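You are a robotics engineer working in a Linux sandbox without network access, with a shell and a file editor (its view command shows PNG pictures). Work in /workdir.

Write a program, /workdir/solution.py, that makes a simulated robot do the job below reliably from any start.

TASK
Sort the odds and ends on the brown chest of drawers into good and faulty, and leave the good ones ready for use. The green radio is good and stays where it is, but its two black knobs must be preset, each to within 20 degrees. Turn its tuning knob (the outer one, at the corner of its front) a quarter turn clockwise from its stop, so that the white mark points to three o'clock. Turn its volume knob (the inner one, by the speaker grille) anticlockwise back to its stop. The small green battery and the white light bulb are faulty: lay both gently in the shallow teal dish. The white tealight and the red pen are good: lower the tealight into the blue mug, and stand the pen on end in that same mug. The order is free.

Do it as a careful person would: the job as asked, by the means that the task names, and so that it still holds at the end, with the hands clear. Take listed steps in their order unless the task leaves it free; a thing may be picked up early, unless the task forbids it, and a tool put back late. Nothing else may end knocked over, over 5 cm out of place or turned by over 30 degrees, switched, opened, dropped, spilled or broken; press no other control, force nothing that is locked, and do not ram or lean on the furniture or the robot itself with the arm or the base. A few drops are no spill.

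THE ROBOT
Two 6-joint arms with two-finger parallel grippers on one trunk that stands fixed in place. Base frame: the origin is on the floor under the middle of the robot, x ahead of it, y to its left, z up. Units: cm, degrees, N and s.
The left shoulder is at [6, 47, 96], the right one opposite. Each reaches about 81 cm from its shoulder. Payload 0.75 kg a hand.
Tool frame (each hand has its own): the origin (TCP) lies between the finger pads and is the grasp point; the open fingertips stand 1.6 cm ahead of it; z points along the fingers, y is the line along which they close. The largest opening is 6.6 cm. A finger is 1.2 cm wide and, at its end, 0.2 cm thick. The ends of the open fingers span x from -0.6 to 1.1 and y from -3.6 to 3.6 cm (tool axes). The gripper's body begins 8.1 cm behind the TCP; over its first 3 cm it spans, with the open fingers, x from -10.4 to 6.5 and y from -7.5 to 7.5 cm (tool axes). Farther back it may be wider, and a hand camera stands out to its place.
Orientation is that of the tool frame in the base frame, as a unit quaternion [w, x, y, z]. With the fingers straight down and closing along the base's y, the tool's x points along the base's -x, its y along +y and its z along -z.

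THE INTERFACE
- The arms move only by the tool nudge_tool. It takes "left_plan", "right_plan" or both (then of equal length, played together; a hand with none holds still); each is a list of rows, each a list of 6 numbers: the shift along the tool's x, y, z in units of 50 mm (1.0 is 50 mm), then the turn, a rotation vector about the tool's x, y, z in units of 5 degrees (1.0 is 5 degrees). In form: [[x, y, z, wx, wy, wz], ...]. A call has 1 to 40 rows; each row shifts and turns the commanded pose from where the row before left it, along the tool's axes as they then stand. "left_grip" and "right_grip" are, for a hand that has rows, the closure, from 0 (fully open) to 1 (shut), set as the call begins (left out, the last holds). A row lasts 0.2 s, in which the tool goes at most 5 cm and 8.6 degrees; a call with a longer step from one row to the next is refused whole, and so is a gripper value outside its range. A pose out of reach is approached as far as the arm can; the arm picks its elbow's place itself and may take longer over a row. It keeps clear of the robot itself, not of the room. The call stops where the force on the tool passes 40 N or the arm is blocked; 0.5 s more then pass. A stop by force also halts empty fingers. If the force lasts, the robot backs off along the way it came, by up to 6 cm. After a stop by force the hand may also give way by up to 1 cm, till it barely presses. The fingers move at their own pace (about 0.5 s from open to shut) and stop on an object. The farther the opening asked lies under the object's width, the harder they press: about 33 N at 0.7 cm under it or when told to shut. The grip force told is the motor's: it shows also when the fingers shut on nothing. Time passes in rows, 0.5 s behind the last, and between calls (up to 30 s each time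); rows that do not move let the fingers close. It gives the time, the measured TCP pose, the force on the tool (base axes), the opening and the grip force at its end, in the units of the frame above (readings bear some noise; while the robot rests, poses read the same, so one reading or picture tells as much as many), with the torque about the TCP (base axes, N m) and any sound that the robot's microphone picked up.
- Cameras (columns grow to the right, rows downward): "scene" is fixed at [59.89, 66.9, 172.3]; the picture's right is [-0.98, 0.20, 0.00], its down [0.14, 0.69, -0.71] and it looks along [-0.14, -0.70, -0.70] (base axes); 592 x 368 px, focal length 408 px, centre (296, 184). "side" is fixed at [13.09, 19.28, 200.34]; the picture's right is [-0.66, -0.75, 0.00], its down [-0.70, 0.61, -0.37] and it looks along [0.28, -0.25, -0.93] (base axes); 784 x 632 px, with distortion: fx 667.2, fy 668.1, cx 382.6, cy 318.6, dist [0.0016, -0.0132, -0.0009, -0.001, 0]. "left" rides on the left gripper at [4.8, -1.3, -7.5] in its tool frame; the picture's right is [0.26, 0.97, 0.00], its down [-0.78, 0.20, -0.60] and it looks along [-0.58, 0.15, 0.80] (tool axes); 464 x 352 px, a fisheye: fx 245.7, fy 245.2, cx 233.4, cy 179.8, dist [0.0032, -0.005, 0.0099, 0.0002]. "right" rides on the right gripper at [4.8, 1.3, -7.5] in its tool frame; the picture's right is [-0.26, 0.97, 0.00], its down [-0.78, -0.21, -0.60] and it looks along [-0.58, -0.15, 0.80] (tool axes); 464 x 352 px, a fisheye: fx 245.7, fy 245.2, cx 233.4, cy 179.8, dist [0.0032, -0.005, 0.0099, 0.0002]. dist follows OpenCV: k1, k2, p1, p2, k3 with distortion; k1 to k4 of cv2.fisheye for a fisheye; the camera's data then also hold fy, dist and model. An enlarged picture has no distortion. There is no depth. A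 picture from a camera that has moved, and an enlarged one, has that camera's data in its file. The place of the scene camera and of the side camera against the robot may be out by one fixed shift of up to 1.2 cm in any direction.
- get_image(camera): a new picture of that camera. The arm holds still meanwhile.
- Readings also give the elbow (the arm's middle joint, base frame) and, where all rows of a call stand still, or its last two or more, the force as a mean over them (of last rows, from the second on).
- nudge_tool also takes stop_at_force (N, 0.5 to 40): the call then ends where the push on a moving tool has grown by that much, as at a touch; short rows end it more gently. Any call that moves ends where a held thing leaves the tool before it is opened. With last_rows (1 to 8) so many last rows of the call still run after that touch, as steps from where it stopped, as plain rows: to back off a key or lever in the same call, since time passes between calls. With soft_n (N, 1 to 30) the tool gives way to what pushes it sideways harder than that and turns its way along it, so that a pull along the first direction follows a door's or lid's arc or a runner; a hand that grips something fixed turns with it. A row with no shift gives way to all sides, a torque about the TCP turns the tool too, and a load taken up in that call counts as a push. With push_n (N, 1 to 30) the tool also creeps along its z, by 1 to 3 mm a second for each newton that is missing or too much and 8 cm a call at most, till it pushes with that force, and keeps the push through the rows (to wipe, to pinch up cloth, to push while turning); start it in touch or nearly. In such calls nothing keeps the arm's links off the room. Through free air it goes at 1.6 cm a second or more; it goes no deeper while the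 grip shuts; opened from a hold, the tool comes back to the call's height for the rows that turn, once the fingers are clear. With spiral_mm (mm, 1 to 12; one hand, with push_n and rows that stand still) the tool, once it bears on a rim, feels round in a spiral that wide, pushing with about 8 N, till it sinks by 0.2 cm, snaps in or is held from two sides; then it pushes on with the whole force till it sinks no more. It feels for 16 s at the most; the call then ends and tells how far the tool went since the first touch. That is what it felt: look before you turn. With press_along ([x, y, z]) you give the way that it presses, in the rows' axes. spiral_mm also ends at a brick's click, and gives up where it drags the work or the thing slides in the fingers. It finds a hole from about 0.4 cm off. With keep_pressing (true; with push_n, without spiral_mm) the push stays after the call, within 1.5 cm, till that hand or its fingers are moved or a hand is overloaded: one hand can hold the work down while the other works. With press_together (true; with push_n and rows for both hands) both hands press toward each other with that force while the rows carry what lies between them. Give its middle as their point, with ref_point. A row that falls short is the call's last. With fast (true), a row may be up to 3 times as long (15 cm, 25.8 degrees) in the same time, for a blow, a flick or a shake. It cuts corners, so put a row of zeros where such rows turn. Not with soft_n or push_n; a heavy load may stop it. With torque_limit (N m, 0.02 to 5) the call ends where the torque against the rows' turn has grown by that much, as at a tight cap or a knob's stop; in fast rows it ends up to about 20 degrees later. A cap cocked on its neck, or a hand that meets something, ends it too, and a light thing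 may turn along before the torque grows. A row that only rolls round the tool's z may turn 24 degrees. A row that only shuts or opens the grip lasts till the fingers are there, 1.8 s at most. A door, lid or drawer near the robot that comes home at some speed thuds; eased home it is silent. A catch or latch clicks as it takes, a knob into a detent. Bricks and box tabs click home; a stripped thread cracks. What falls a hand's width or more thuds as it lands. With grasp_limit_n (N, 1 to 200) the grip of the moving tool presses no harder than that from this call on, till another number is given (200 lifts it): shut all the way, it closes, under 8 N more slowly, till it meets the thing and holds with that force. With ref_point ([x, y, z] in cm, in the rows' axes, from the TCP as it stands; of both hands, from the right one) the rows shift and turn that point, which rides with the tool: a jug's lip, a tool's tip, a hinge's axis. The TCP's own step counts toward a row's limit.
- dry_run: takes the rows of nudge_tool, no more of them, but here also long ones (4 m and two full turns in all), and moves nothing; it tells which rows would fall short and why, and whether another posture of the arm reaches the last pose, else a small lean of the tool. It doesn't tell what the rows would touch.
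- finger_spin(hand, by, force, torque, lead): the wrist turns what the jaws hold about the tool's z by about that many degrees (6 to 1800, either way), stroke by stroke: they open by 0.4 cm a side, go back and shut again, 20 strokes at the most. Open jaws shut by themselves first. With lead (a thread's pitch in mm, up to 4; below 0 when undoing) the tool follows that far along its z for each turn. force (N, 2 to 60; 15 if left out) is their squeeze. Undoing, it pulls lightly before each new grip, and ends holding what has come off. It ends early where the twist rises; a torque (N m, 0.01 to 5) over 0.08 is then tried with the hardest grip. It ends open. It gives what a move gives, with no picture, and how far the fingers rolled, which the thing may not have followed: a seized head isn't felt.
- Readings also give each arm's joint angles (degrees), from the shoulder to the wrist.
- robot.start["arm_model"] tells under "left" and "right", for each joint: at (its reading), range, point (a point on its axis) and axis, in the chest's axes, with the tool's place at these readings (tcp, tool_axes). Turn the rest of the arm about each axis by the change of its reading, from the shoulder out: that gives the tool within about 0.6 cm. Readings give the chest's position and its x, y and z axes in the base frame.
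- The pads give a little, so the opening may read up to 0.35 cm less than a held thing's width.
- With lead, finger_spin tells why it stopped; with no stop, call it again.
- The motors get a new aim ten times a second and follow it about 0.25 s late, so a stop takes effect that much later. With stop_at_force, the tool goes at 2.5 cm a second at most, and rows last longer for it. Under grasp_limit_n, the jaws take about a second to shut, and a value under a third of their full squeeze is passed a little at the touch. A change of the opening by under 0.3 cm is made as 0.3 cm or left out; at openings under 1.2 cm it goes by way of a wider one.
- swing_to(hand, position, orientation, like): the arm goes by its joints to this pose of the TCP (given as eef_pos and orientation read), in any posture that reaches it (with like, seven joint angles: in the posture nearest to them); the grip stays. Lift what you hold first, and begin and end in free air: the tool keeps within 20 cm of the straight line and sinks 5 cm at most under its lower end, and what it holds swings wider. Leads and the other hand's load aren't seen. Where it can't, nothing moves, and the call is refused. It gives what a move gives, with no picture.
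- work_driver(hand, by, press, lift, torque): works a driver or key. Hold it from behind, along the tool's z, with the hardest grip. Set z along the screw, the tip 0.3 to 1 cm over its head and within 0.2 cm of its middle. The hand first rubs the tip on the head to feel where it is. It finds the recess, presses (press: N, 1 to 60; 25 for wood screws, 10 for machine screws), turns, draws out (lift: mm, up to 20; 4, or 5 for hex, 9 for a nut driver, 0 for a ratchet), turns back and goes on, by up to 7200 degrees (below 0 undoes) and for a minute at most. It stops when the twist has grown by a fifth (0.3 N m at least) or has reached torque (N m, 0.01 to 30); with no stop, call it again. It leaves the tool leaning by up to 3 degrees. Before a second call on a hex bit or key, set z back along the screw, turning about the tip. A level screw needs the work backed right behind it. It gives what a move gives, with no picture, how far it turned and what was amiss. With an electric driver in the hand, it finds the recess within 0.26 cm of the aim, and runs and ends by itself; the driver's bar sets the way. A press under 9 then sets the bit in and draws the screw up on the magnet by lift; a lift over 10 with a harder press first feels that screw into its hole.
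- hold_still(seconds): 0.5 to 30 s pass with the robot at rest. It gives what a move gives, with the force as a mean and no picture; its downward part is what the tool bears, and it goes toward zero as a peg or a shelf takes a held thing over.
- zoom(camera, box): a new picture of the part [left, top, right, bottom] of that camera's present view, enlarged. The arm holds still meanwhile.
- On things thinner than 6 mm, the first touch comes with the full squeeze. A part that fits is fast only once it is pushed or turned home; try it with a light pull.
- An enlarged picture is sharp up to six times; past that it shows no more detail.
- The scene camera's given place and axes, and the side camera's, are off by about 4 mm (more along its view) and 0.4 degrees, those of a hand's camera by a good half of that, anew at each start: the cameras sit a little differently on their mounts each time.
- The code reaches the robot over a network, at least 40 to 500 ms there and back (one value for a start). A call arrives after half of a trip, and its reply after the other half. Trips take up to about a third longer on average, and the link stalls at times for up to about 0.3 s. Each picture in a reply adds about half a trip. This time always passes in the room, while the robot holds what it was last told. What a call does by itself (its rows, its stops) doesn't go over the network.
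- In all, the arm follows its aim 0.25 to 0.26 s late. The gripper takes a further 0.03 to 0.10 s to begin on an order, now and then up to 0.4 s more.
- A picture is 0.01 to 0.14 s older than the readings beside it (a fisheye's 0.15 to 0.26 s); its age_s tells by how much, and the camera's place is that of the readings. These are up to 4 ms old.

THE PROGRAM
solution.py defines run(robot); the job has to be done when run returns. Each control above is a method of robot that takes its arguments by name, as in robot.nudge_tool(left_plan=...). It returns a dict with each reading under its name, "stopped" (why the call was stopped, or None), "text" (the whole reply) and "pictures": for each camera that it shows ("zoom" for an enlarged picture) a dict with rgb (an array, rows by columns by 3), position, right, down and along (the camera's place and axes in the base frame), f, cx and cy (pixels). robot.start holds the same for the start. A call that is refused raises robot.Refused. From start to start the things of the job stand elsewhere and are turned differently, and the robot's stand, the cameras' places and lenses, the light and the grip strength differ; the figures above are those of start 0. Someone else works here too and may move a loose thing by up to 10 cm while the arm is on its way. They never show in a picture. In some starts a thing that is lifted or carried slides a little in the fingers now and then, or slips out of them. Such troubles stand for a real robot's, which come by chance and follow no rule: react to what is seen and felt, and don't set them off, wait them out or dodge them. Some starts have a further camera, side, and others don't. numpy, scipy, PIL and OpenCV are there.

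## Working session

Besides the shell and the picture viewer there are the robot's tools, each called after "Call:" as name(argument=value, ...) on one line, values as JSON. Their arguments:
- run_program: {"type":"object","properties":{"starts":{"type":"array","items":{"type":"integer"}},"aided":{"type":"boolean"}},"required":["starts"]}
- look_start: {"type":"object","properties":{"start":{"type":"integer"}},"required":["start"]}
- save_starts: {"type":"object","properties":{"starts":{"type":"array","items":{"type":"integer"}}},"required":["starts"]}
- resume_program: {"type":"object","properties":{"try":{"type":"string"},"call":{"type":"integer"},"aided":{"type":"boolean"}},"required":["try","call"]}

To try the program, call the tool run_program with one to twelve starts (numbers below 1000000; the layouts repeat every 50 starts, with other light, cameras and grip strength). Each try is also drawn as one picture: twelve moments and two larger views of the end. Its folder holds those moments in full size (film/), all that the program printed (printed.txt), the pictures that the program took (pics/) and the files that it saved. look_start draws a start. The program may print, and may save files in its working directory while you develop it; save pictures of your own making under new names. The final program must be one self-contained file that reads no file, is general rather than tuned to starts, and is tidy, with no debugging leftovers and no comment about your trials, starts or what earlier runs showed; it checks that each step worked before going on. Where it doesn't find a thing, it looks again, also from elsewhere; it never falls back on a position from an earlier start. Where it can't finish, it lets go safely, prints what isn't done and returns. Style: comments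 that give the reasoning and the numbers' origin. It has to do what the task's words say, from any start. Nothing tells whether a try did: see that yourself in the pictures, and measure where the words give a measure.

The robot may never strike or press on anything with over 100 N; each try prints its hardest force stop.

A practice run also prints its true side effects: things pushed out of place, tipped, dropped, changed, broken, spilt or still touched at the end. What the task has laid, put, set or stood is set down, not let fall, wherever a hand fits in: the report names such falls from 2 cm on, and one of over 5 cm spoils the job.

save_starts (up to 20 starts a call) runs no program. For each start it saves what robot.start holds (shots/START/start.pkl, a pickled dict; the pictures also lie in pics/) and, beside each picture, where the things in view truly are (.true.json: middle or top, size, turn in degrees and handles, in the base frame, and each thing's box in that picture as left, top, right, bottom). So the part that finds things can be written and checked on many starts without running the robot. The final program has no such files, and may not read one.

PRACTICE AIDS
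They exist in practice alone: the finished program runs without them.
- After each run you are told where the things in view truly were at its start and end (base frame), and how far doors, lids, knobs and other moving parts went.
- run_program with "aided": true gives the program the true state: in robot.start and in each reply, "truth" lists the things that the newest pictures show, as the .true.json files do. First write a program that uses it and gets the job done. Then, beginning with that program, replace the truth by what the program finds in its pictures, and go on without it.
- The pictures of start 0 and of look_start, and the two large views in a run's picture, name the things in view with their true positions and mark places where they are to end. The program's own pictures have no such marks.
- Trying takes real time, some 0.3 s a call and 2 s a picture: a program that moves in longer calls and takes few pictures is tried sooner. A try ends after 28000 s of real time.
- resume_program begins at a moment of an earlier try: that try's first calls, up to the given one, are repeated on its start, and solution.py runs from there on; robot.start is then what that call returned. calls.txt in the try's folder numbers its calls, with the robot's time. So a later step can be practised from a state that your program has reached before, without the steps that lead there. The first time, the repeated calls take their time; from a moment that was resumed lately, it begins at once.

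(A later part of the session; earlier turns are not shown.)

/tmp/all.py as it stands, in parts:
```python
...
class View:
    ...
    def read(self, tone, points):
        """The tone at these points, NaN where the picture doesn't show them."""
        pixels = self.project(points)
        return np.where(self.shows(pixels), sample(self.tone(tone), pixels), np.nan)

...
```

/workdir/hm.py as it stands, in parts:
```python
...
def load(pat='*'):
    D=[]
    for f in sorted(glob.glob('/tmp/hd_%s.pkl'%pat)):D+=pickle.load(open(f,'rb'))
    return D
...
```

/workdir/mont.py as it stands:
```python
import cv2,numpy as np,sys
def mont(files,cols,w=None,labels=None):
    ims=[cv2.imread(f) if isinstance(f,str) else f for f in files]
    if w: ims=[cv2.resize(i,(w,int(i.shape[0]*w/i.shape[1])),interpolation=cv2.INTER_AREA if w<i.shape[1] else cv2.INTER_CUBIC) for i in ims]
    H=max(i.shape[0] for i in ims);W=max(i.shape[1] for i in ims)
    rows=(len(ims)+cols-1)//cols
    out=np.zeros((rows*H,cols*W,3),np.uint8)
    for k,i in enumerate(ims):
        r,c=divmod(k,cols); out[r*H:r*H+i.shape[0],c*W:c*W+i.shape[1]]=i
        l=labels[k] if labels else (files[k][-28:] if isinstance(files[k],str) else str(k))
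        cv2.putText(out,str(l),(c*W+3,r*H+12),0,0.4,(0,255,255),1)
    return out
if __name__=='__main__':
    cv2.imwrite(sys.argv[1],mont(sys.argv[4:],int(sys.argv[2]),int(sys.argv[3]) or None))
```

Call:
run_program(starts=[131,134,136,138,139,180,182,185,187,130], aided=true)

```text
start 131: the program ran to its end; ended at 470 s after 202 calls; force stops 0; side effects: none; picture: runs/035_start131/film.png
truly, at the start (base frame, cm): radio tuning knob middle [53.1, -7.9, 91.6], turned to 0.0 degrees (shut 0.0, open 270.0); radio volume knob middle [53.1, -3.2, 91.6], turned to 90.0 degrees (shut 0.0, open 270.0); aa battery middle [31.8, -11.6, 86.7], turned -56.0 degrees; teal dish middle [49.8, -30.7, 87.6], turned -103.0 degrees; light bulb middle [31.5, -24.3, 88.9], turned 125.0 degrees; tealight middle [30.3, -2.9, 86.8], turned -120.0 degrees; mug middle [53.6, 24.7, 90.7], turned 156.0 degrees; pen middle [45.5, 7.8, 86.5], turned 140.0 degrees; mug top [55.2, 24.0, 86.7], turned 156.0 degrees; coaster middle [36.0, 31.0, 86.3], turned 0.0 degrees; radio middle [58.2, 2.0, 95.6], turned -90.0 degrees; radio cord middle [66.9, -13.0, 90.1]
truly, at the end (base frame, cm): radio tuning knob middle [53.1, -7.8, 91.6], turned to 90.1 degrees (shut 0.0, open 270.0); radio volume knob middle [53.1, -3.1, 91.6], turned to 0.0 degrees (shut 0.0, open 270.0); aa battery middle [51.2, -28.8, 87.3], turned 150.0 degrees; teal dish middle [49.8, -30.7, 87.6], turned -103.0 degrees; light bulb middle [49.7, -31.4, 89.5], turned 164.0 degrees; tealight middle [55.4, 23.0, 87.5], turned -86.0 degrees; mug middle [53.6, 24.7, 90.7], turned 156.0 degrees; pen middle [55.6, 26.6, 93.7], turned 84.0 degrees; coaster middle [36.0, 31.0, 86.3], turned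 0.0 degrees; teaspoon middle [40.0, -58.0, 80.7], turned 10.0 degrees
truly, parts that move: radio tuning knob turns from 0 (shut) to 270 (open) degrees: 0 at the start, 0 to 90.2 on the way, 90.1 at the end; radio volume knob turns from 0 (shut) to 270 (open) degrees: 90 at the start, 0 to 92 on the way, 0 at the end; top chest drawer slides from 0 (shut) to 333 (open) mm: 0 at the start, 0 to 0 on the way, 0 at the end; dial turns from 0 (shut) to 355 (open) degrees: 0 at the start, 0 to 0 on the way, 0 at the end; second chest drawer slides from 0 (shut) to 333 (open) mm: 0 at the start, 0 to 0 on the way, 0 at the end
All done.
 203 calls, cpu 23

start 134: the program ran to its end; ended at 444 s after 200 calls; force stops 0; side effects: none; picture: runs/035_start134/film.png
truly, at the start (base frame, cm): radio tuning knob middle [53.1, -12.9, 91.6], turned to 0.0 degrees (shut 0.0, open 270.0); radio volume knob middle [53.1, -8.2, 91.6], turned to 90.0 degrees (shut 0.0, open 270.0); aa battery middle [45.5, -24.5, 86.7], turned -9.0 degrees; teal dish middle [61.6, -30.9, 87.6], turned 103.0 degrees; light bulb middle [32.7, -33.2, 88.9], turned 40.0 degrees; tealight middle [29.9, -1.0, 86.8], turned 98.0 degrees; mug middle [52.4, 25.2, 90.7], turned 27.0 degrees; pen middle [41.7, -3.3, 86.5], turned -62.0 degrees; mug top [50.8, 24.4, 86.7], turned 27.0 degrees; coaster middle [36.0, 26.0, 86.3], turned 0.0 degrees; radio middle [58.2, -3.0, 95.6], turned -90.0 degrees; radio cord middle [66.9, -18.0, 90.1]
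truly, at the end (base frame, cm): radio tuning knob middle [54.0, -12.9, 91.6], turned to 90.1 degrees (shut 0.0, open 270.0); radio volume knob middle [53.9, -8.2, 91.6], turned to 0.0 degrees (shut 0.0, open 270.0); aa battery middle [58.7, -32.0, 87.3], turned -60.0 degrees; teal dish middle [61.6, -30.9, 87.6], turned 103.0 degrees; light bulb middle [62.4, -31.1, 89.5], turned 88.0 degrees; tealight middle [50.0, 24.4, 87.5], turned 144.0 degrees; mug middle [52.4, 25.2, 90.7], turned 27.0 degrees; pen middle [53.4, 24.1, 93.7], turned -176.0 degrees; mug top [50.8, 24.4, 86.7], turned 27.0 degrees; coaster middle [36.0, 26.0, 86.3], turned 0.0 degrees; teaspoon middle [40.0, -63.0, 80.7], turned 10.0 degrees
truly, parts that move: radio tuning knob turns from 0 (shut) to 270 (open) degrees: 0 at the start, 0 to 91.1 on the way, 90.1 at the end; radio volume knob turns from 0 (shut) to 270 (open) degrees: 90 at the start, 0 to 103.3 on the way, 0 at the end; top chest drawer slides from 0 (shut) to 333 (open) mm: 0 at the start, 0 to 0 on the way, 0 at the end; dial turns from 0 (shut) to 355 (open) degrees: 0 at the start, 0 to 0 on the way, 0 at the end; second chest drawer slides from 0 (shut) to 333 (open) mm: 0 at the start, 0 to 0 on the way, 0 at the end
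All done.
 201 calls, cpu 20

start 136: the program ran to its end; ended at 493 s after 205 calls; force stops 0; side effects: none; picture: runs/035_start136/film.png
truly, at the start (base frame, cm): radio tuning knob middle [53.1, -7.9, 91.6], turned to 0.0 degrees (shut 0.0, open 270.0); radio volume knob middle [53.1, -3.2, 91.6], turned to 90.0 degrees (shut 0.0, open 270.0); aa battery middle [41.2, -1.9, 86.7], turned -85.0 degrees; teal dish middle [56.0, -29.2, 87.6], turned -156.0 degrees; light bulb middle [40.5, -33.0, 88.9], turned -86.0 degrees; tealight middle [31.4, 10.0, 86.8], turned -73.0 degrees; mug middle [48.8, 23.1, 90.7], turned -3.0 degrees; pen middle [44.6, 5.8, 86.5], turned 168.0 degrees; mug top [47.0, 23.2, 86.7], turned -3.0 degrees; coaster middle [36.0, 31.0, 86.3], turned 0.0 degrees; radio middle [58.2, 2.0, 95.6], turned -90.0 degrees; radio cord middle [66.9, -13.0, 90.1]; radio plug middle [67.0, -13.0, 88.1], turned 0.0 degrees; top chest drawer middle [42.9, -2.0, 73.2], slid to 0.0 (shut 0.0, open 33.3)
truly, at the end (base frame, cm): radio tuning knob middle [53.0, -7.8, 91.6], turned to 90.2 degrees (shut 0.0, open 270.0); radio volume knob middle [53.0, -3.2, 91.6], turned to 0.1 degrees (shut 0.0, open 270.0); aa battery middle [58.0, -31.1, 87.3], turned -134.0 degrees; teal dish middle [56.0, -29.2, 87.6], turned -156.0 degrees; light bulb middle [55.1, -29.0, 89.5], turned 73.0 degrees; tealight middle [46.4, 23.6, 87.5], turned -72.0 degrees; mug middle [48.8, 23.1, 90.7], turned -2.0 degrees; pen middle [48.8, 21.2, 93.8], turned -48.0 degrees; mug top [47.0, 23.2, 86.7], turned -2.0 degrees; coaster middle [36.0, 31.0, 86.3], turned 0.0 degrees; teaspoon middle [40.0, -58.0, 80.7], turned 10.0 degrees
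truly, parts that move: radio tuning knob turns from 0 (shut) to 270 (open) degrees: 0 at the start, 0 to 90.6 on the way, 90.2 at the end; radio volume knob turns from 0 (shut) to 270 (open) degrees: 90 at the start, 0.1 to 91 on the way, 0.1 at the end; top chest drawer slides from 0 (shut) to 333 (open) mm: 0 at the start, 0 to 0 on the way, 0 at the end; dial turns from 0 (shut) to 355 (open) degrees: 0 at the start, 0 to 0 on the way, 0 at the end; second chest drawer slides from 0 (shut) to 333 (open) mm: 0 at the start, 0 to 0 on the way, 0 at the end
All done.
 206 calls, cpu 23

start 138: the program ran to its end; ended at 445 s after 199 calls; force stops 0; side effects: none; picture: runs/035_start138/film.png
truly, at the start (base frame, cm): radio tuning knob middle [53.1, -2.9, 91.6], turned to 0.0 degrees (shut 0.0, open 270.0); radio volume knob middle [53.1, 1.8, 91.6], turned to 90.0 degrees (shut 0.0, open 270.0); aa battery middle [37.1, -0.5, 86.7], turned 69.0 degrees; teal dish middle [59.0, -23.1, 87.6], turned 20.0 degrees; light bulb middle [38.2, -14.1, 88.9], turned 65.0 degrees; tealight middle [47.5, 8.5, 86.8], turned -178.0 degrees; mug middle [53.8, 34.1, 90.7], turned 175.0 degrees; pen middle [46.4, 19.5, 86.5], turned -36.0 degrees; coaster middle [36.0, 36.0, 86.3], turned 0.0 degrees; radio middle [58.2, 7.0, 95.6], turned -90.0 degrees
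truly, at the end (base frame, cm): radio tuning knob middle [52.7, -2.8, 91.6], turned to 90.1 degrees (shut 0.0, open 270.0); radio volume knob middle [52.8, 1.9, 91.6], turned to 0.0 degrees (shut 0.0, open 270.0); aa battery middle [58.4, -25.8, 87.3], turned -1.0 degrees; teal dish middle [59.0, -22.7, 87.6], turned 21.0 degrees; light bulb middle [58.5, -21.9, 89.5], turned 29.0 degrees; tealight middle [55.3, 33.5, 87.5], turned 51.0 degrees; mug middle [53.8, 34.1, 90.7], turned 175.0 degrees; pen middle [57.6, 35.9, 93.7], turned -152.0 degrees; coaster middle [36.0, 36.0, 86.3], turned 0.0 degrees; teaspoon middle [40.0, -53.0, 80.7], turned 10.0 degrees
truly, parts that move: radio tuning knob turns from 0 (shut) to 270 (open) degrees: 0 at the start, 0 to 90.3 on the way, 90.1 at the end; radio volume knob turns from 0 (shut) to 270 (open) degrees: 90 at the start, -0 to 90.2 on the way, 0 at the end; top chest drawer slides from 0 (shut) to 333 (open) mm: 0 at the start, 0 to 0 on the way, 0 at the end; dial turns from 0 (shut) to 355 (open) degrees: 0 at the start, 0 to 0 on the way, 0 at the end
All done.
 200 calls, cpu 20

start 139: the program ran to its end; ended at 422 s after 206 calls; force stops 0; side effects: none; picture: runs/035_start139/film.png
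truly, at the start (base frame, cm): radio tuning knob middle [53.1, -7.9, 91.6], turned to 0.0 degrees (shut 0.0, open 270.0); radio volume knob middle [53.1, -3.2, 91.6], turned to 90.0 degrees (shut 0.0, open 270.0); aa battery middle [42.6, -10.7, 86.7], turned 39.0 degrees; teal dish middle [62.8, -27.4, 87.6], turned -16.0 degrees; light bulb middle [40.1, -20.4, 88.9], turned -121.0 degrees; tealight middle [31.3, 10.2, 86.8], turned -72.0 degrees; mug middle [50.0, 30.7, 90.7], turned 36.0 degrees; pen middle [43.2, 4.9, 86.5], turned -141.0 degrees; mug top [48.6, 29.6, 86.7], turned 36.0 degrees; coaster middle [36.0, 31.0, 86.3], turned 0.0 degrees; radio middle [58.2, 2.0, 95.6], turned -90.0 degrees; teaspoon middle [40.0, -58.0, 80.7], turned 10.0 degrees
truly, at the end (base frame, cm): radio tuning knob middle [52.9, -7.8, 91.6], turned to 90.0 degrees (shut 0.0, open 270.0); radio volume knob middle [53.0, -3.1, 91.6], turned to 0.0 degrees (shut 0.0, open 270.0); aa battery middle [61.3, -24.7, 87.3], turned 14.0 degrees; teal dish middle [62.8, -27.4, 87.6], turned -17.0 degrees; light bulb middle [63.6, -27.6, 89.5], turned -136.0 degrees; tealight middle [48.1, 30.2, 87.5], turned -68.0 degrees; mug middle [50.1, 30.7, 90.7], turned 36.0 degrees; pen middle [50.7, 27.7, 93.7], turned -54.0 degrees; mug top [48.6, 29.6, 86.7], turned 36.0 degrees; coaster middle [36.0, 31.0, 86.3], turned 0.0 degrees; teaspoon middle [40.0, -58.0, 80.7], turned 10.0 degrees
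truly, parts that move: radio tuning knob turns from 0 (shut) to 270 (open) degrees: 0 at the start, 0 to 90 on the way, 90 at the end; radio volume knob turns from 0 (shut) to 270 (open) degrees: 90 at the start, 0 to 94.6 on the way, 0 at the end; top chest drawer slides from 0 (shut) to 333 (open) mm: 0 at the start, 0 to 0 on the way, 0 at the end; dial turns from 0 (shut) to 355 (open) degrees: 0 at the start, 0 to 0 on the way, 0 at the end; second chest drawer slides from 0 (shut) to 333 (open) mm: 0 at the start, 0 to 0 on the way, 0 at the end
All done.
 207 calls, cpu 22

start 180: the program ran to its end; ended at 436 s after 209 calls; force stops 0; side effects: none; picture: runs/035_start180/film.png
truly, at the start (base frame, cm): radio tuning knob middle [53.1, -7.9, 91.6], turned to 0.0 degrees (shut 0.0, open 270.0); radio volume knob middle [53.1, -3.2, 91.6], turned to 90.0 degrees (shut 0.0, open 270.0); aa battery middle [40.4, -5.3, 86.7], turned -159.0 degrees; teal dish middle [56.5, -29.3, 87.6], turned -69.0 degrees; light bulb middle [37.9, -18.9, 88.9], turned 60.0 degrees; tealight middle [35.7, 11.5, 86.8], turned 121.0 degrees; mug middle [50.9, 32.5, 90.7], turned 112.0 degrees; pen middle [29.0, 5.7, 86.5], turned -84.0 degrees; mug top [51.6, 30.8, 86.7], turned 112.0 degrees; coaster middle [36.0, 31.0, 86.3], turned 0.0 degrees; radio middle [58.2, 2.0, 95.6], turned -90.0 degrees; top chest drawer middle [42.9, -2.0, 73.2], slid to 0.0 (shut 0.0, open 33.3)
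truly, at the end (base frame, cm): radio tuning knob middle [53.1, -7.9, 91.6], turned to 89.8 degrees (shut 0.0, open 270.0); radio volume knob middle [53.1, -3.2, 91.6], turned to 0.1 degrees (shut 0.0, open 270.0); aa battery middle [57.2, -32.2, 87.3], turned 180.0 degrees; teal dish middle [56.5, -29.3, 87.6], turned -69.0 degrees; light bulb middle [55.8, -28.7, 89.5], turned 29.0 degrees; tealight middle [52.2, 30.1, 87.5], turned 122.0 degrees; mug middle [50.9, 32.5, 90.7], turned 112.0 degrees; pen middle [49.8, 32.7, 93.6], turned -45.0 degrees; mug top [51.6, 30.8, 86.7], turned 112.0 degrees; coaster middle [36.0, 31.0, 86.3], turned 0.0 degrees; teaspoon middle [40.0, -58.0, 80.7], turned 10.0 degrees
truly, parts that move: radio tuning knob turns from 0 (shut) to 270 (open) degrees: 0 at the start, 0 to 91.4 on the way, 89.8 at the end; radio volume knob turns from 0 (shut) to 270 (open) degrees: 90 at the start, 0.1 to 91.6 on the way, 0.1 at the end; top chest drawer slides from 0 (shut) to 333 (open) mm: 0 at the start, 0 to 0 on the way, 0 at the end; dial turns from 0 (shut) to 355 (open) degrees: 0 at the start, 0 to 0 on the way, 0 at the end; second chest drawer slides from 0 (shut) to 333 (open) mm: 0 at the start, 0 to 0 on the way, 0 at the end
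Trouble: the tealight isn't where it was.
All done.
 210 calls, cpu 23

start 182: the program ran to its end; ended at 382 s after 184 calls; force stops 0; side effects: none; picture: runs/035_start182/film.png
truly, at the start (base frame, cm): radio tuning knob middle [53.1, 2.1, 91.6], turned to 0.0 degrees (shut 0.0, open 270.0); radio volume knob middle [53.1, 6.8, 91.6], turned to 90.0 degrees (shut 0.0, open 270.0); aa battery middle [35.2, -1.1, 86.7], turned 106.0 degrees; teal dish middle [54.4, -17.4, 87.6], turned 127.0 degrees; light bulb middle [33.5, -28.0, 88.9], turned -23.0 degrees; tealight middle [43.4, 5.2, 86.8], turned 28.0 degrees; mug middle [47.8, 27.9, 90.7], turned -90.0 degrees; pen middle [34.5, 24.5, 86.5], turned 33.0 degrees; mug top [47.8, 29.7, 86.7], turned -90.0 degrees; radio middle [58.2, 12.0, 95.6], turned -90.0 degrees; coaster middle [36.0, 41.0, 86.3], turned 0.0 degrees; top chest drawer middle [42.9, 8.0, 73.2], slid to 0.0 (shut 0.0, open 33.3)
truly, at the end (base frame, cm): radio tuning knob middle [53.1, 2.0, 91.6], turned to 89.9 degrees (shut 0.0, open 270.0); radio volume knob middle [53.1, 6.7, 91.6], turned to 0.0 degrees (shut 0.0, open 270.0); aa battery middle [53.1, -20.1, 87.3], turned -15.0 degrees; teal dish middle [54.4, -17.4, 87.6], turned 127.0 degrees; light bulb middle [53.8, -16.6, 89.5], turned 13.0 degrees; tealight middle [48.3, 29.9, 87.5], turned 29.0 degrees; mug middle [47.8, 27.9, 90.7], turned -89.0 degrees; pen middle [46.8, 29.9, 92.6], turned -52.0 degrees; mug top [47.8, 29.7, 86.7], turned -89.0 degrees; coaster middle [36.0, 41.0, 86.3], turned 0.0 degrees; teaspoon middle [40.0, -48.0, 80.7], turned 10.0 degrees; dial middle [62.0, -47.0, 84.8], turned to 0.0 degrees (shut 0.0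, open 355.0)
truly, parts that move: radio tuning knob turns from 0 (shut) to 270 (open) degrees: 0 at the start, 0 to 89.9 on the way, 89.9 at the end; radio volume knob turns from 0 (shut) to 270 (open) degrees: 90 at the start, -0 to 90.7 on the way, 0 at the end; top chest drawer slides from 0 (shut) to 333 (open) mm: 0 at the start, 0 to 0 on the way, 0 at the end; dial turns from 0 (shut) to 355 (open) degrees: 0 at the start, 0 to 0 on the way, 0 at the end; second chest drawer slides from 0 (shut) to 333 (open) mm: 0 at the start, 0 to 0 on the way, 0 at the end
All done.
 185 calls, cpu 22

start 185: the program ran to its end; ended at 429 s after 198 calls; force stops 0; side effects: none; picture: runs/035_start185/film.png
truly, at the start (base frame, cm): radio tuning knob middle [53.1, -2.9, 91.6], turned to 0.0 degrees (shut 0.0, open 270.0); radio volume knob middle [53.1, 1.8, 91.6], turned to 90.0 degrees (shut 0.0, open 270.0); aa battery middle [35.2, -2.3, 86.7], turned -62.0 degrees; teal dish middle [62.9, -24.8, 87.6], turned 102.0 degrees; light bulb middle [34.2, -24.7, 88.9], turned 157.0 degrees; tealight middle [36.3, 6.8, 86.8], turned -86.0 degrees; mug middle [55.2, 35.5, 90.7], turned -68.0 degrees; pen middle [45.4, 13.2, 86.5], turned 75.0 degrees; mug top [54.5, 37.2, 86.7], turned -68.0 degrees; coaster middle [36.0, 36.0, 86.3], turned 0.0 degrees; radio middle [58.2, 7.0, 95.6], turned -90.0 degrees; teaspoon middle [40.0, -53.0, 80.7], turned 10.0 degrees; lid middle [62.0, -75.0, 90.7], turned -90.0 degrees
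truly, at the end (base frame, cm): radio tuning knob middle [53.0, -2.9, 91.6], turned to 89.8 degrees (shut 0.0, open 270.0); radio volume knob middle [53.0, 1.8, 91.6], turned to 0.6 degrees (shut 0.0, open 270.0); aa battery middle [60.8, -22.8, 87.3], turned -138.0 degrees; teal dish middle [62.9, -24.8, 87.6], turned 102.0 degrees; light bulb middle [63.8, -24.8, 89.5], turned -106.0 degrees; tealight middle [55.2, 37.4, 87.5], turned -84.0 degrees; mug middle [55.2, 35.5, 90.7], turned -68.0 degrees; pen middle [51.7, 36.8, 93.7], turned 179.0 degrees; mug top [54.5, 37.2, 86.7], turned -68.0 degrees; coaster middle [36.0, 36.0, 86.3], turned 0.0 degrees; teaspoon middle [40.0, -53.0, 80.7], turned 10.0 degrees
truly, parts that move: radio tuning knob turns from 0 (shut) to 270 (open) degrees: 0 at the start, 0 to 91.1 on the way, 89.8 at the end; radio volume knob turns from 0 (shut) to 270 (open) degrees: 90 at the start, 0.6 to 91.5 on the way, 0.6 at the end; top chest drawer slides from 0 (shut) to 333 (open) mm: 0 at the start, 0 to 0 on the way, 0 at the end; dial turns from 0 (shut) to 355 (open) degrees: 0 at the start, 0 to 0 on the way, 0 at the end
All done.
 199 calls, cpu 24

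start 187: the program ran to its end; ended at 419 s after 212 calls; force stops 0; side effects: none; picture: runs/035_start187/film.png
truly, at the start (base frame, cm): radio tuning knob middle [53.1, 2.1, 91.6], turned to 0.0 degrees (shut 0.0, open 270.0); radio volume knob middle [53.1, 6.8, 91.6], turned to 90.0 degrees (shut 0.0, open 270.0); aa battery middle [31.4, -9.7, 86.7], turned -88.0 degrees; teal dish middle [54.8, -22.5, 87.6], turned 124.0 degrees; light bulb middle [35.3, -20.7, 88.9], turned -130.0 degrees; tealight middle [35.5, 9.0, 86.8], turned 130.0 degrees; mug middle [35.4, 29.1, 90.7], turned -10.0 degrees; pen middle [46.9, 16.2, 86.5], turned -53.0 degrees; mug top [33.6, 29.4, 86.7], turned -10.0 degrees; radio middle [58.2, 12.0, 95.6], turned -90.0 degrees; coaster middle [36.0, 41.0, 86.3], turned 0.0 degrees; top chest drawer middle [42.9, 8.0, 73.2], slid to 0.0 (shut 0.0, open 33.3)
truly, at the end (base frame, cm): radio tuning knob middle [53.1, 2.1, 91.6], turned to 90.1 degrees (shut 0.0, open 270.0); radio volume knob middle [53.1, 6.7, 91.6], turned to 0.0 degrees (shut 0.0, open 270.0); aa battery middle [52.2, -21.0, 87.3], turned -119.0 degrees; teal dish middle [54.8, -22.5, 87.6], turned 124.0 degrees; light bulb middle [55.7, -22.2, 89.5], turned -91.0 degrees; tealight middle [33.5, 29.5, 87.5], turned 132.0 degrees; mug middle [35.5, 28.9, 90.7], turned -10.0 degrees; pen middle [35.8, 27.5, 93.7], turned 128.0 degrees; mug top [33.7, 29.3, 86.7], turned -10.0 degrees; coaster middle [36.0, 41.0, 86.3], turned 0.0 degrees; teaspoon middle [40.0, -48.0, 80.7], turned 10.0 degrees
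truly, parts that move: radio tuning knob turns from 0 (shut) to 270 (open) degrees: 0 at the start, 0 to 90.2 on the way, 90.1 at the end; radio volume knob turns from 0 (shut) to 270 (open) degrees: 90 at the start, -0 to 90.5 on the way, 0 at the end; top chest drawer slides from 0 (shut) to 333 (open) mm: 0 at the start, 0 to 0 on the way, 0 at the end; dial turns from 0 (shut) to 355 (open) degrees: 0 at the start, 0 to 0 on the way, 0 at the end
All done.
 213 calls, cpu 24

start 130: the program ran to its end; ended at 446 s after 200 calls; force stops 0; side effects: none; picture: runs/035_start130/film.png
truly, at the start (base frame, cm): radio tuning knob middle [53.1, -7.9, 91.6], turned to 0.0 degrees (shut 0.0, open 270.0); radio volume knob middle [53.1, -3.2, 91.6], turned to 90.0 degrees (shut 0.0, open 270.0); aa battery middle [40.4, -5.3, 86.7], turned -159.0 degrees; teal dish middle [56.5, -29.3, 87.6], turned -69.0 degrees; light bulb middle [37.9, -18.9, 88.9], turned 60.0 degrees; tealight middle [35.7, 11.5, 86.8], turned 121.0 degrees; mug middle [50.9, 32.5, 90.7], turned 112.0 degrees; pen middle [29.0, 5.7, 86.5], turned -84.0 degrees; mug top [51.6, 30.8, 86.7], turned 112.0 degrees; coaster middle [36.0, 31.0, 86.3], turned 0.0 degrees; radio middle [58.2, 2.0, 95.6], turned -90.0 degrees; top chest drawer middle [42.9, -2.0, 73.2], slid to 0.0 (shut 0.0, open 33.3)
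truly, at the end (base frame, cm): radio tuning knob middle [53.0, -7.9, 91.6], turned to 89.8 degrees (shut 0.0, open 270.0); radio volume knob middle [53.0, -3.2, 91.6], turned to 0.0 degrees (shut 0.0, open 270.0); aa battery middle [55.7, -31.8, 87.3], turned 165.0 degrees; teal dish middle [56.5, -29.3, 87.6], turned -70.0 degrees; light bulb middle [56.2, -28.4, 89.5], turned -1.0 degrees; tealight middle [51.2, 30.1, 87.5], turned 121.0 degrees; mug middle [50.9, 32.4, 90.7], turned 112.0 degrees; pen middle [53.6, 32.6, 93.7], turned -136.0 degrees; mug top [51.6, 30.8, 86.7], turned 112.0 degrees; coaster middle [36.0, 31.0, 86.3], turned 0.0 degrees; teaspoon middle [40.0, -58.0, 80.7], turned 10.0 degrees
truly, parts that move: radio tuning knob turns from 0 (shut) to 270 (open) degrees: 0 at the start, 0 to 90 on the way, 89.8 at the end; radio volume knob turns from 0 (shut) to 270 (open) degrees: 90 at the start, -0 to 90.5 on the way, 0 at the end; top chest drawer slides from 0 (shut) to 333 (open) mm: 0 at the start, 0 to 0 on the way, 0 at the end; dial turns from 0 (shut) to 355 (open) degrees: 0 at the start, 0 to 0 on the way, 0 at the end; second chest drawer slides from 0 (shut) to 333 (open) mm: 0 at the start, 0 to 0 on the way, 0 at the end
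All done.
 201 calls, cpu 21
```

```bash
cd /workdir && export OMP_NUM_THREADS=1 OPENBLAS_NUM_THREADS=1; python3 mv.py 035_start182 035_start134 035_start138| cut -c1-140; grep -v "^# area" runs/035_start182/debug.txt | tail -9; grep "stroke\|preset" runs/035_start134/debug.txt;  python3 pf.py 035_start182; python3 - <<'E'
exec(open('dev.py').read())
L=pickle.load(open('runs/035_start182/log.pkl','rb'))
for i in range(160,len(L)):
    n,a,r=L[i]
    T={t['name']:t for t in r.get('truth',[]) if 'centre' in t}
    p=T.get('pen');t=T.get('tealight')
    print(i,n[:5],len(a.get('left_plan',[])),r.get('left_eef_pos'),r.get('left_width'),r.get('left_ft_force'),p and (p['centre'],p['yaw'],p['tilt']),t and t['centre'])
E
```

```text
runs/035_start182
  26-27 aa battery [35.2 -1.1 86.7]+[-0.5 -0.1  0. ] tilt 33 hand [35. -0. 88.]
  63-64 light bulb [ 54.2 -16.5  89.6]+[-0.4 -0.1 -0.1] tilt 0 hand [ 56. -16.  90.]
  90-91 tealight [48.2 29.8 93.5]+[-0.1  0.  -5.9] tilt 0 hand [48. 30. 95.]
  174-175 pen [46.3 27.9 93.7]+[ 0.5  2.  -1.1] tilt 113 hand [45. 28. 99.]
runs/035_start134
  24-25 aa battery [ 45.5 -24.5  86.7]+[ 0.  -0.4  0. ] tilt 28 hand [ 46. -25.  88.]
  99-100 tealight [50.7 24.4 93.9]+[ 0.   0.  -6.3] tilt 0 hand [51. 24. 95.]
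  187-188 tealight [50.7 24.4 87.5]+[-0.7  0.   0. ] tilt 0 hand [54. 25. 97.]
runs/035_start138
  24-25 aa battery [37.1 -0.5 86.7]+[-0.4  0.2  0. ] tilt 36 hand [37.  1. 88.]
  91-92 tealight [55.4 33.8 93.8]+[-0.1 -0.3 -6.2] tilt 0 hand [56. 34. 95.]
#136 stroke ['volume', -38.95031758410201]
#149 transfer ['pen']
#149 pick ['pen']
#162 set_down ['left', 'mug']
#175 release ['left', 'mug']
#177 seen_in_mug ['pen']
#179 transfer ['battery']
#182 transfer ['bulb']
All done.
#104 preset_knobs []
#106 stroke ['tuning', 52.0]
#123 stroke ['tuning', 38.2517081466755]
#136 stroke ['volume', -52.0]
#149 stroke ['volume', -37.3629721591676]
035_start182 167 cam+1 foot+1 h11.6 r1.7  err along 0.5 across 0.1 up -0.1 | mid 0.0 0.1 | tilt 94
035_start182 171 cam+1 foot+1 h3.0 r2.7  err along 0.5 across 0.1 up -0.0 | mid 0.1 0.1 | tilt 94
160 nudge 3 [30.3, 21.7, 87.58] 1.12 [0.5, -2.6, -0.4] ([34.5, 24.6, 86.5], 32.0, 3) [48.1, 29.8, 87.5]
161 nudge 7 [30.24, 21.8, 90.01] 1.12 [1.3, 0.2, -9.8] ([34.4, 24.7, 88.9], 32.0, 4) [48.1, 29.8, 87.5]
162 get_i 0 None None None ([34.4, 24.7, 88.9], 33.0, 4) [48.1, 29.8, 87.5]
163 nudge 39 [41.37, 29.67, 109.32] 1.12 [1.4, -1.8, -7.8] ([40.5, 30.7, 104.5], 126.0, 63) [48.1, 29.8, 87.5]
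164 get_i 0 None None None ([40.5, 30.7, 104.5], 126.0, 63) [48.1, 29.8, 87.5]
165 nudge 15 [46.42, 29.52, 109.16] 1.12 [2.2, -0.2, 6.8] ([47.0, 28.4, 104.4], -85.0, 94) [48.1, 29.8, 87.5]
166 nudge 2 [46.39, 29.69, 109.37] 1.12 [15.5, -2.3, 2.2] ([47.0, 28.6, 104.6], -90.0, 94) [48.1, 29.8, 87.5]
167 get_i 0 None None None ([47.0, 28.6, 104.6], -90.0, 94) [48.1, 29.8, 87.5]
168 get_i 0 None None None ([47.0, 28.6, 104.6], -90.0, 94) [48.1, 29.8, 87.5]
169 get_i 0 None None None ([47.0, 28.6, 104.6], -90.0, 94) [48.1, 29.8, 87.5]
170 nudge 16 [45.55, 28.97, 100.85] 1.12 [0.6, 1.4, 5.7] ([46.2, 27.9, 96.1], -82.0, 94) [48.1, 29.8, 87.5]
171 get_i 0 None None None ([46.2, 27.9, 96.1], -82.0, 94) [48.1, 29.8, 87.5]
172 nudge 6 [45.49, 28.79, 99.3] 1.12 [1.0, 1.5, 6.9] ([46.2, 27.7, 94.5], -79.0, 94) [48.1, 29.8, 87.5]
173 nudge 15 [44.94, 28.34, 98.83] 1.12 [13.1, -1.1, -3.9] ([46.2, 27.9, 94.0], 21.0, 91) [48.2, 29.9, 87.5]
174 nudge 3 [45.02, 28.35, 98.53] 1.12 [0.7, 2.1, 7.5] ([46.3, 27.9, 93.7], 20.0, 91) [48.3, 29.9, 87.5]
175 nudge 3 [45.06, 28.29, 98.63] 2.92 [-0.5, -1.8, 0.2] ([46.8, 29.9, 92.6], -52.0, 113) [48.3, 29.9, 87.5]
176 nudge 16 [41.4, 32.92, 101.88] 2.92 [10.0, -2.4, -5.3] ([46.8, 29.9, 92.6], -52.0, 113) [48.3, 29.9, 87.5]
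177 nudge 25 [41.23, 27.73, 107.62] 6.59 [-9.2, 10.6, -7.2] ([46.8, 29.9, 92.6], -52.0, 113) [48.3, 29.9, 87.5]
178 get_i 0 None None None ([46.8, 29.9, 92.6], -52.0, 113) [48.3, 29.9, 87.5]
179 nudge 25 [28.34, 47.02, 113.85] 6.59 [11.1, -0.8, 7.0] ([46.8, 29.9, 92.6], -52.0, 113) [48.3, 29.9, 87.5]
180 nudge 0 [28.25, 47.02, 113.82] 6.59 [8.3, -0.3, 3.6] ([46.8, 29.9, 92.6], -52.0, 113) [48.3, 29.9, 87.5]
181 get_i 0 None None None ([46.8, 29.9, 92.6], -52.0, 113) [48.3, 29.9, 87.5]
182 nudge 0 [28.22, 47.02, 113.81] 6.59 [7.8, -0.1, 4.2] ([46.8, 29.9, 92.6], -52.0, 113) [48.3, 29.9, 87.5]
183 get_i 0 None None None ([46.8, 29.9, 92.6], -52.0, 113) [48.3, 29.9, 87.5]
184 nudge 0 [28.18, 47.01, 113.84] 6.59 [5.8, -1.4, 1.3] ([46.8, 29.9, 92.6], -52.0, 113) [48.3, 29.9, 87.5]
```

```bash
cd /workdir && cat rk2.py | head -30; python3 rk2.py 035_start134 106 162 | cut -c1-170
```

```text
exec(open('dev.py').read())
d=glob.glob(f'runs/{sys.argv[1]}*')[0];L=pickle.load(open(d+'/log.pkl','rb'));lo,hi=map(int,sys.argv[2:4]);last=None
for i in range(lo,hi):
    n,a,r=L[i]
    k=[t for t in r.get('truth',[]) if 'tuning' in t['name']]
    if n=='nudge_tool':
        h='left' if 'left_plan' in a else 'right'
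        print(i,len(a[h+'_plan']),a.get(h+'_grip'),r[h+'_eef_pos'],r[h+'_ft_force'],r[h+'_width'],'%.0f'%inverse(h,read_pose(r,h))[2],k and k[0]['pivot'],(r['stopped'] or '')[:20])
    else:print(i,n,k and k[0]['pivot'])
106 40 0.0 [33.02, 46.78, 113.25] [10.9, -1.5, 7.1] 6.56 94 [53.9, -12.9, 91.6] 
107 7 0.0 [28.01, 48.25, 113.68] [8.0, -1.4, 5.9] 6.56 99 [53.9, -12.9, 91.6] 
108 35 0.40909090909090906 [47.04, -9.22, 93.96] [-6.8, -12.7, 3.7] 3.96 77 [53.9, -12.9, 91.6] 
109 get_image [53.9, -12.9, 91.6]
110 9 None [49.89, -10.28, 93.24] [-9.9, -15.9, 1.5] 3.96 76 [53.9, -12.9, 91.6] 
111 3 None [50.25, -10.71, 93.29] [7.9, 12.2, -5.3] 3.96 76 [53.9, -12.9, 91.6] 
112 2 None [50.21, -10.98, 93.06] [11.6, 18.3, -5.4] 3.96 76 [53.9, -12.9, 91.6] 
113 get_image [53.9, -12.9, 91.6]
114 4 None [51.18, -11.58, 92.92] [-9.0, -11.2, 3.7] 3.96 75 [53.9, -12.9, 91.6] 
115 5 None [52.12, -11.74, 92.03] [-17.0, -15.0, 4.7] 3.92 75 [54.2, -12.9, 91.6] 
116 3 1.0 [52.36, -11.78, 92.05] [-7.9, 0.0, 4.0] 2.74 74 [54.3, -12.9, 91.6] 
117 3 1.0 [52.36, -11.79, 92.05] [-8.0, -0.1, 4.6] 2.74 75 [54.3, -12.9, 91.6] 
118 23 None [51.86, -12.64, 92.41] [13.0, 17.4, -4.6] 2.74 98 [54.1, -12.9, 91.5] 
119 3 0.40909090909090906 [51.89, -12.63, 92.44] [1.0, 0.1, 1.2] 3.94 98 [54.2, -12.9, 91.6] 
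120 10 None [47.26, -13.32, 94.92] [9.2, 9.2, -5.9] 3.94 105 [54.2, -12.9, 91.6] 
121 14 0.0 [44.86, -9.58, 96.87] [-6.4, -15.9, 0.2] 6.6 87 [54.2, -12.9, 91.6] 
122 get_image [54.2, -12.9, 91.6]
123 8 0.40909090909090906 [47.88, -10.5, 94.63] [-9.0, -15.0, 1.5] 3.9 82 [54.2, -12.9, 91.6] 
124 get_image [54.2, -12.9, 91.6]
125 7 None [50.44, -11.31, 93.55] [-10.4, -14.0, 2.5] 3.9 80 [54.2, -12.9, 91.6] 
126 get_image [54.2, -12.9, 91.6]
127 4 None [51.56, -11.84, 92.97] [-10.5, -14.4, 2.5] 3.9 80 [54.2, -12.9, 91.6] 
128 5 None [52.11, -11.93, 92.55] [-18.0, -13.7, 5.3] 3.82 79 [54.3, -12.9, 91.6] 
129 3 1.0 [52.44, -11.93, 92.19] [-12.1, -10.0, 3.4] 2.74 79 [54.4, -12.9, 91.6] 
130 3 1.0 [52.45, -11.93, 92.19] [-10.6, -9.9, 1.5] 2.74 79 [54.4, -12.9, 91.6] 
131 18 None [52.1, -12.62, 92.48] [13.0, 17.2, -5.0] 2.74 96 [54.3, -13.0, 91.6] 
132 3 0.40909090909090906 [52.09, -12.61, 92.47] [0.4, -0.2, 0.4] 3.94 96 [54.3, -13.0, 91.6] 
133 10 None [47.37, -13.11, 95.27] [9.6, 11.1, -5.8] 3.94 103 [54.3, -13.0, 91.6] 
134 13 0.0 [45.04, -9.46, 96.91] [-6.5, -16.1, -0.4] 6.6 86 [54.3, -13.0, 91.6] 
135 get_image [54.3, -13.0, 91.6]
136 14 0.40909090909090906 [47.42, -9.0, 95.09] [7.7, 13.4, -5.4] 3.9 97 [54.3, -13.0, 91.6] 
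137 get_image [54.3, -13.0, 91.6]
138 8 None [50.46, -8.41, 93.84] [-10.2, -11.7, 1.9] 3.9 92 [54.3, -13.0, 91.6] 
139 get_image [54.3, -13.0, 91.6]
140 4 None [51.46, -8.33, 93.08] [-12.2, -12.2, 2.5] 3.9 90 [54.3, -13.0, 91.6] 
141 5 None [52.27, -7.74, 92.38] [-15.7, -13.5, 1.8] 3.9 88 [54.5, -13.0, 91.6] 
142 3 1.0 [52.45, -7.9, 92.35] [-11.0, -8.1, 4.7] 2.72 88 [54.7, -12.9, 91.6] 
143 3 1.0 [52.46, -7.9, 92.35] [-11.9, -8.0, 4.3] 2.72 88 [54.7, -12.9, 91.6] 
144 23 None [52.66, -7.22, 92.03] [-13.4, -22.4, 2.4] 2.74 60 [54.7, -12.9, 91.6] 
145 3 0.40909090909090906 [52.65, -7.22, 92.03] [-1.5, -0.7, 0.2] 3.94 60 [54.7, -12.9, 91.6] 
146 11 None [47.78, -5.23, 94.28] [11.3, 18.5, -5.4] 3.94 62 [54.7, -12.9, 91.6] 
147 14 0.0 [45.1, -9.36, 96.79] [7.9, 17.7, -3.3] 6.6 86 [54.7, -12.9, 91.6] 
148 get_image [54.7, -12.9, 91.6]
149 14 0.40909090909090906 [47.66, -8.84, 95.28] [8.2, 15.8, -3.7] 3.9 96 [54.7, -12.9, 91.6] 
150 get_image [54.7, -12.9, 91.6]
151 8 None [50.43, -8.36, 93.78] [-11.1, -11.5, 3.3] 3.9 92 [54.7, -12.9, 91.6] 
152 get_image [54.7, -12.9, 91.6]
153 4 None [51.82, -8.32, 93.34] [-11.5, -11.7, 2.0] 3.9 90 [54.7, -12.9, 91.6] 
154 5 None [52.51, -7.87, 92.35] [-15.6, -13.9, 2.8] 3.9 88 [54.8, -12.9, 91.6] 
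155 3 1.0 [52.64, -7.92, 92.37] [-12.3, -9.4, 3.4] 2.76 88 [54.8, -12.9, 91.6] 
156 3 1.0 [52.65, -7.92, 92.37] [-11.5, -8.4, 3.3] 2.76 88 [54.9, -12.9, 91.6] 
157 17 None [52.71, -7.43, 92.18] [-7.5, -15.6, -0.3] 2.74 69 [54.8, -12.9, 91.6] 
158 3 0.40909090909090906 [52.72, -7.43, 92.18] [1.3, 1.6, -0.3] 3.94 69 [54.8, -12.9, 91.6] 
159 11 None [47.98, -6.19, 94.76] [9.4, 12.9, -5.9] 3.94 72 [54.8, -12.9, 91.6] 
160 10 0.0 [45.13, -9.35, 96.71] [9.4, 17.1, -4.3] 6.6 86 [54.8, -12.9, 91.6] 
161 get_image [54.8, -12.9, 91.6]
```

```bash
cd /workdir && export OMP_NUM_THREADS=1 OPENBLAS_NUM_THREADS=1; cp -r src src_v15; (timeout 560 python3 mc.py pen 500 700 > /tmp/a.txt 2>&1 &) ; timeout 280 python3 mc.py knobs 0 150 > /tmp/b.txt 2>&1;  timeout 280 python3 mc.py tealight 100 400 >> /tmp/b.txt 2>&1; sleep 5; cat /tmp/b.txt; grep -c aside /tmp/a.txt; grep "NO\|LOOP\|N " /tmp/a.txt; tail -1 /tmp/a.txt
```

```text
knobs N 150 bad 0 asides 0
107 ('tealight',) radio [59.  7.] teal(-10 -19 0) mug(-3 26 -10) ['aside r1.3', 'l0.0'] 3s
122 ('tealight',) radio [54. -3.] teal(-5 -12 0) mug(5 25 20) ['aside r1.9', 'l0.9'] 2s
169 ('tealight', 'mug') radio [59. -3.] teal(-24 -18 0) mug(-10 37 100) ['aside r1.3', 'l0.0'] 4s
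197 ('tealight',) radio [59. -3.] teal(-17 -18 0) mug(0 28 0) ['aside r1.3', 'l0.9'] 4s
287 ('tealight',) radio [59. -3.] teal(-5 -14 0) mug(-14 15 -140) ['aside r1.9', 'l0.6'] 1s
309 ('tealight', 'mug') radio [54. -3.] teal(-15 -19 0) mug(-10 14 100) ['aside r1.2', 'l0.0'] 4s
tealight N 300 bad 0 asides 6
3
516 ('pen',) radio [59.  2.] pen(-8 6 -120) mug(-3 26 -110) ['aside r1.2', 'l2.3'] 6s
```

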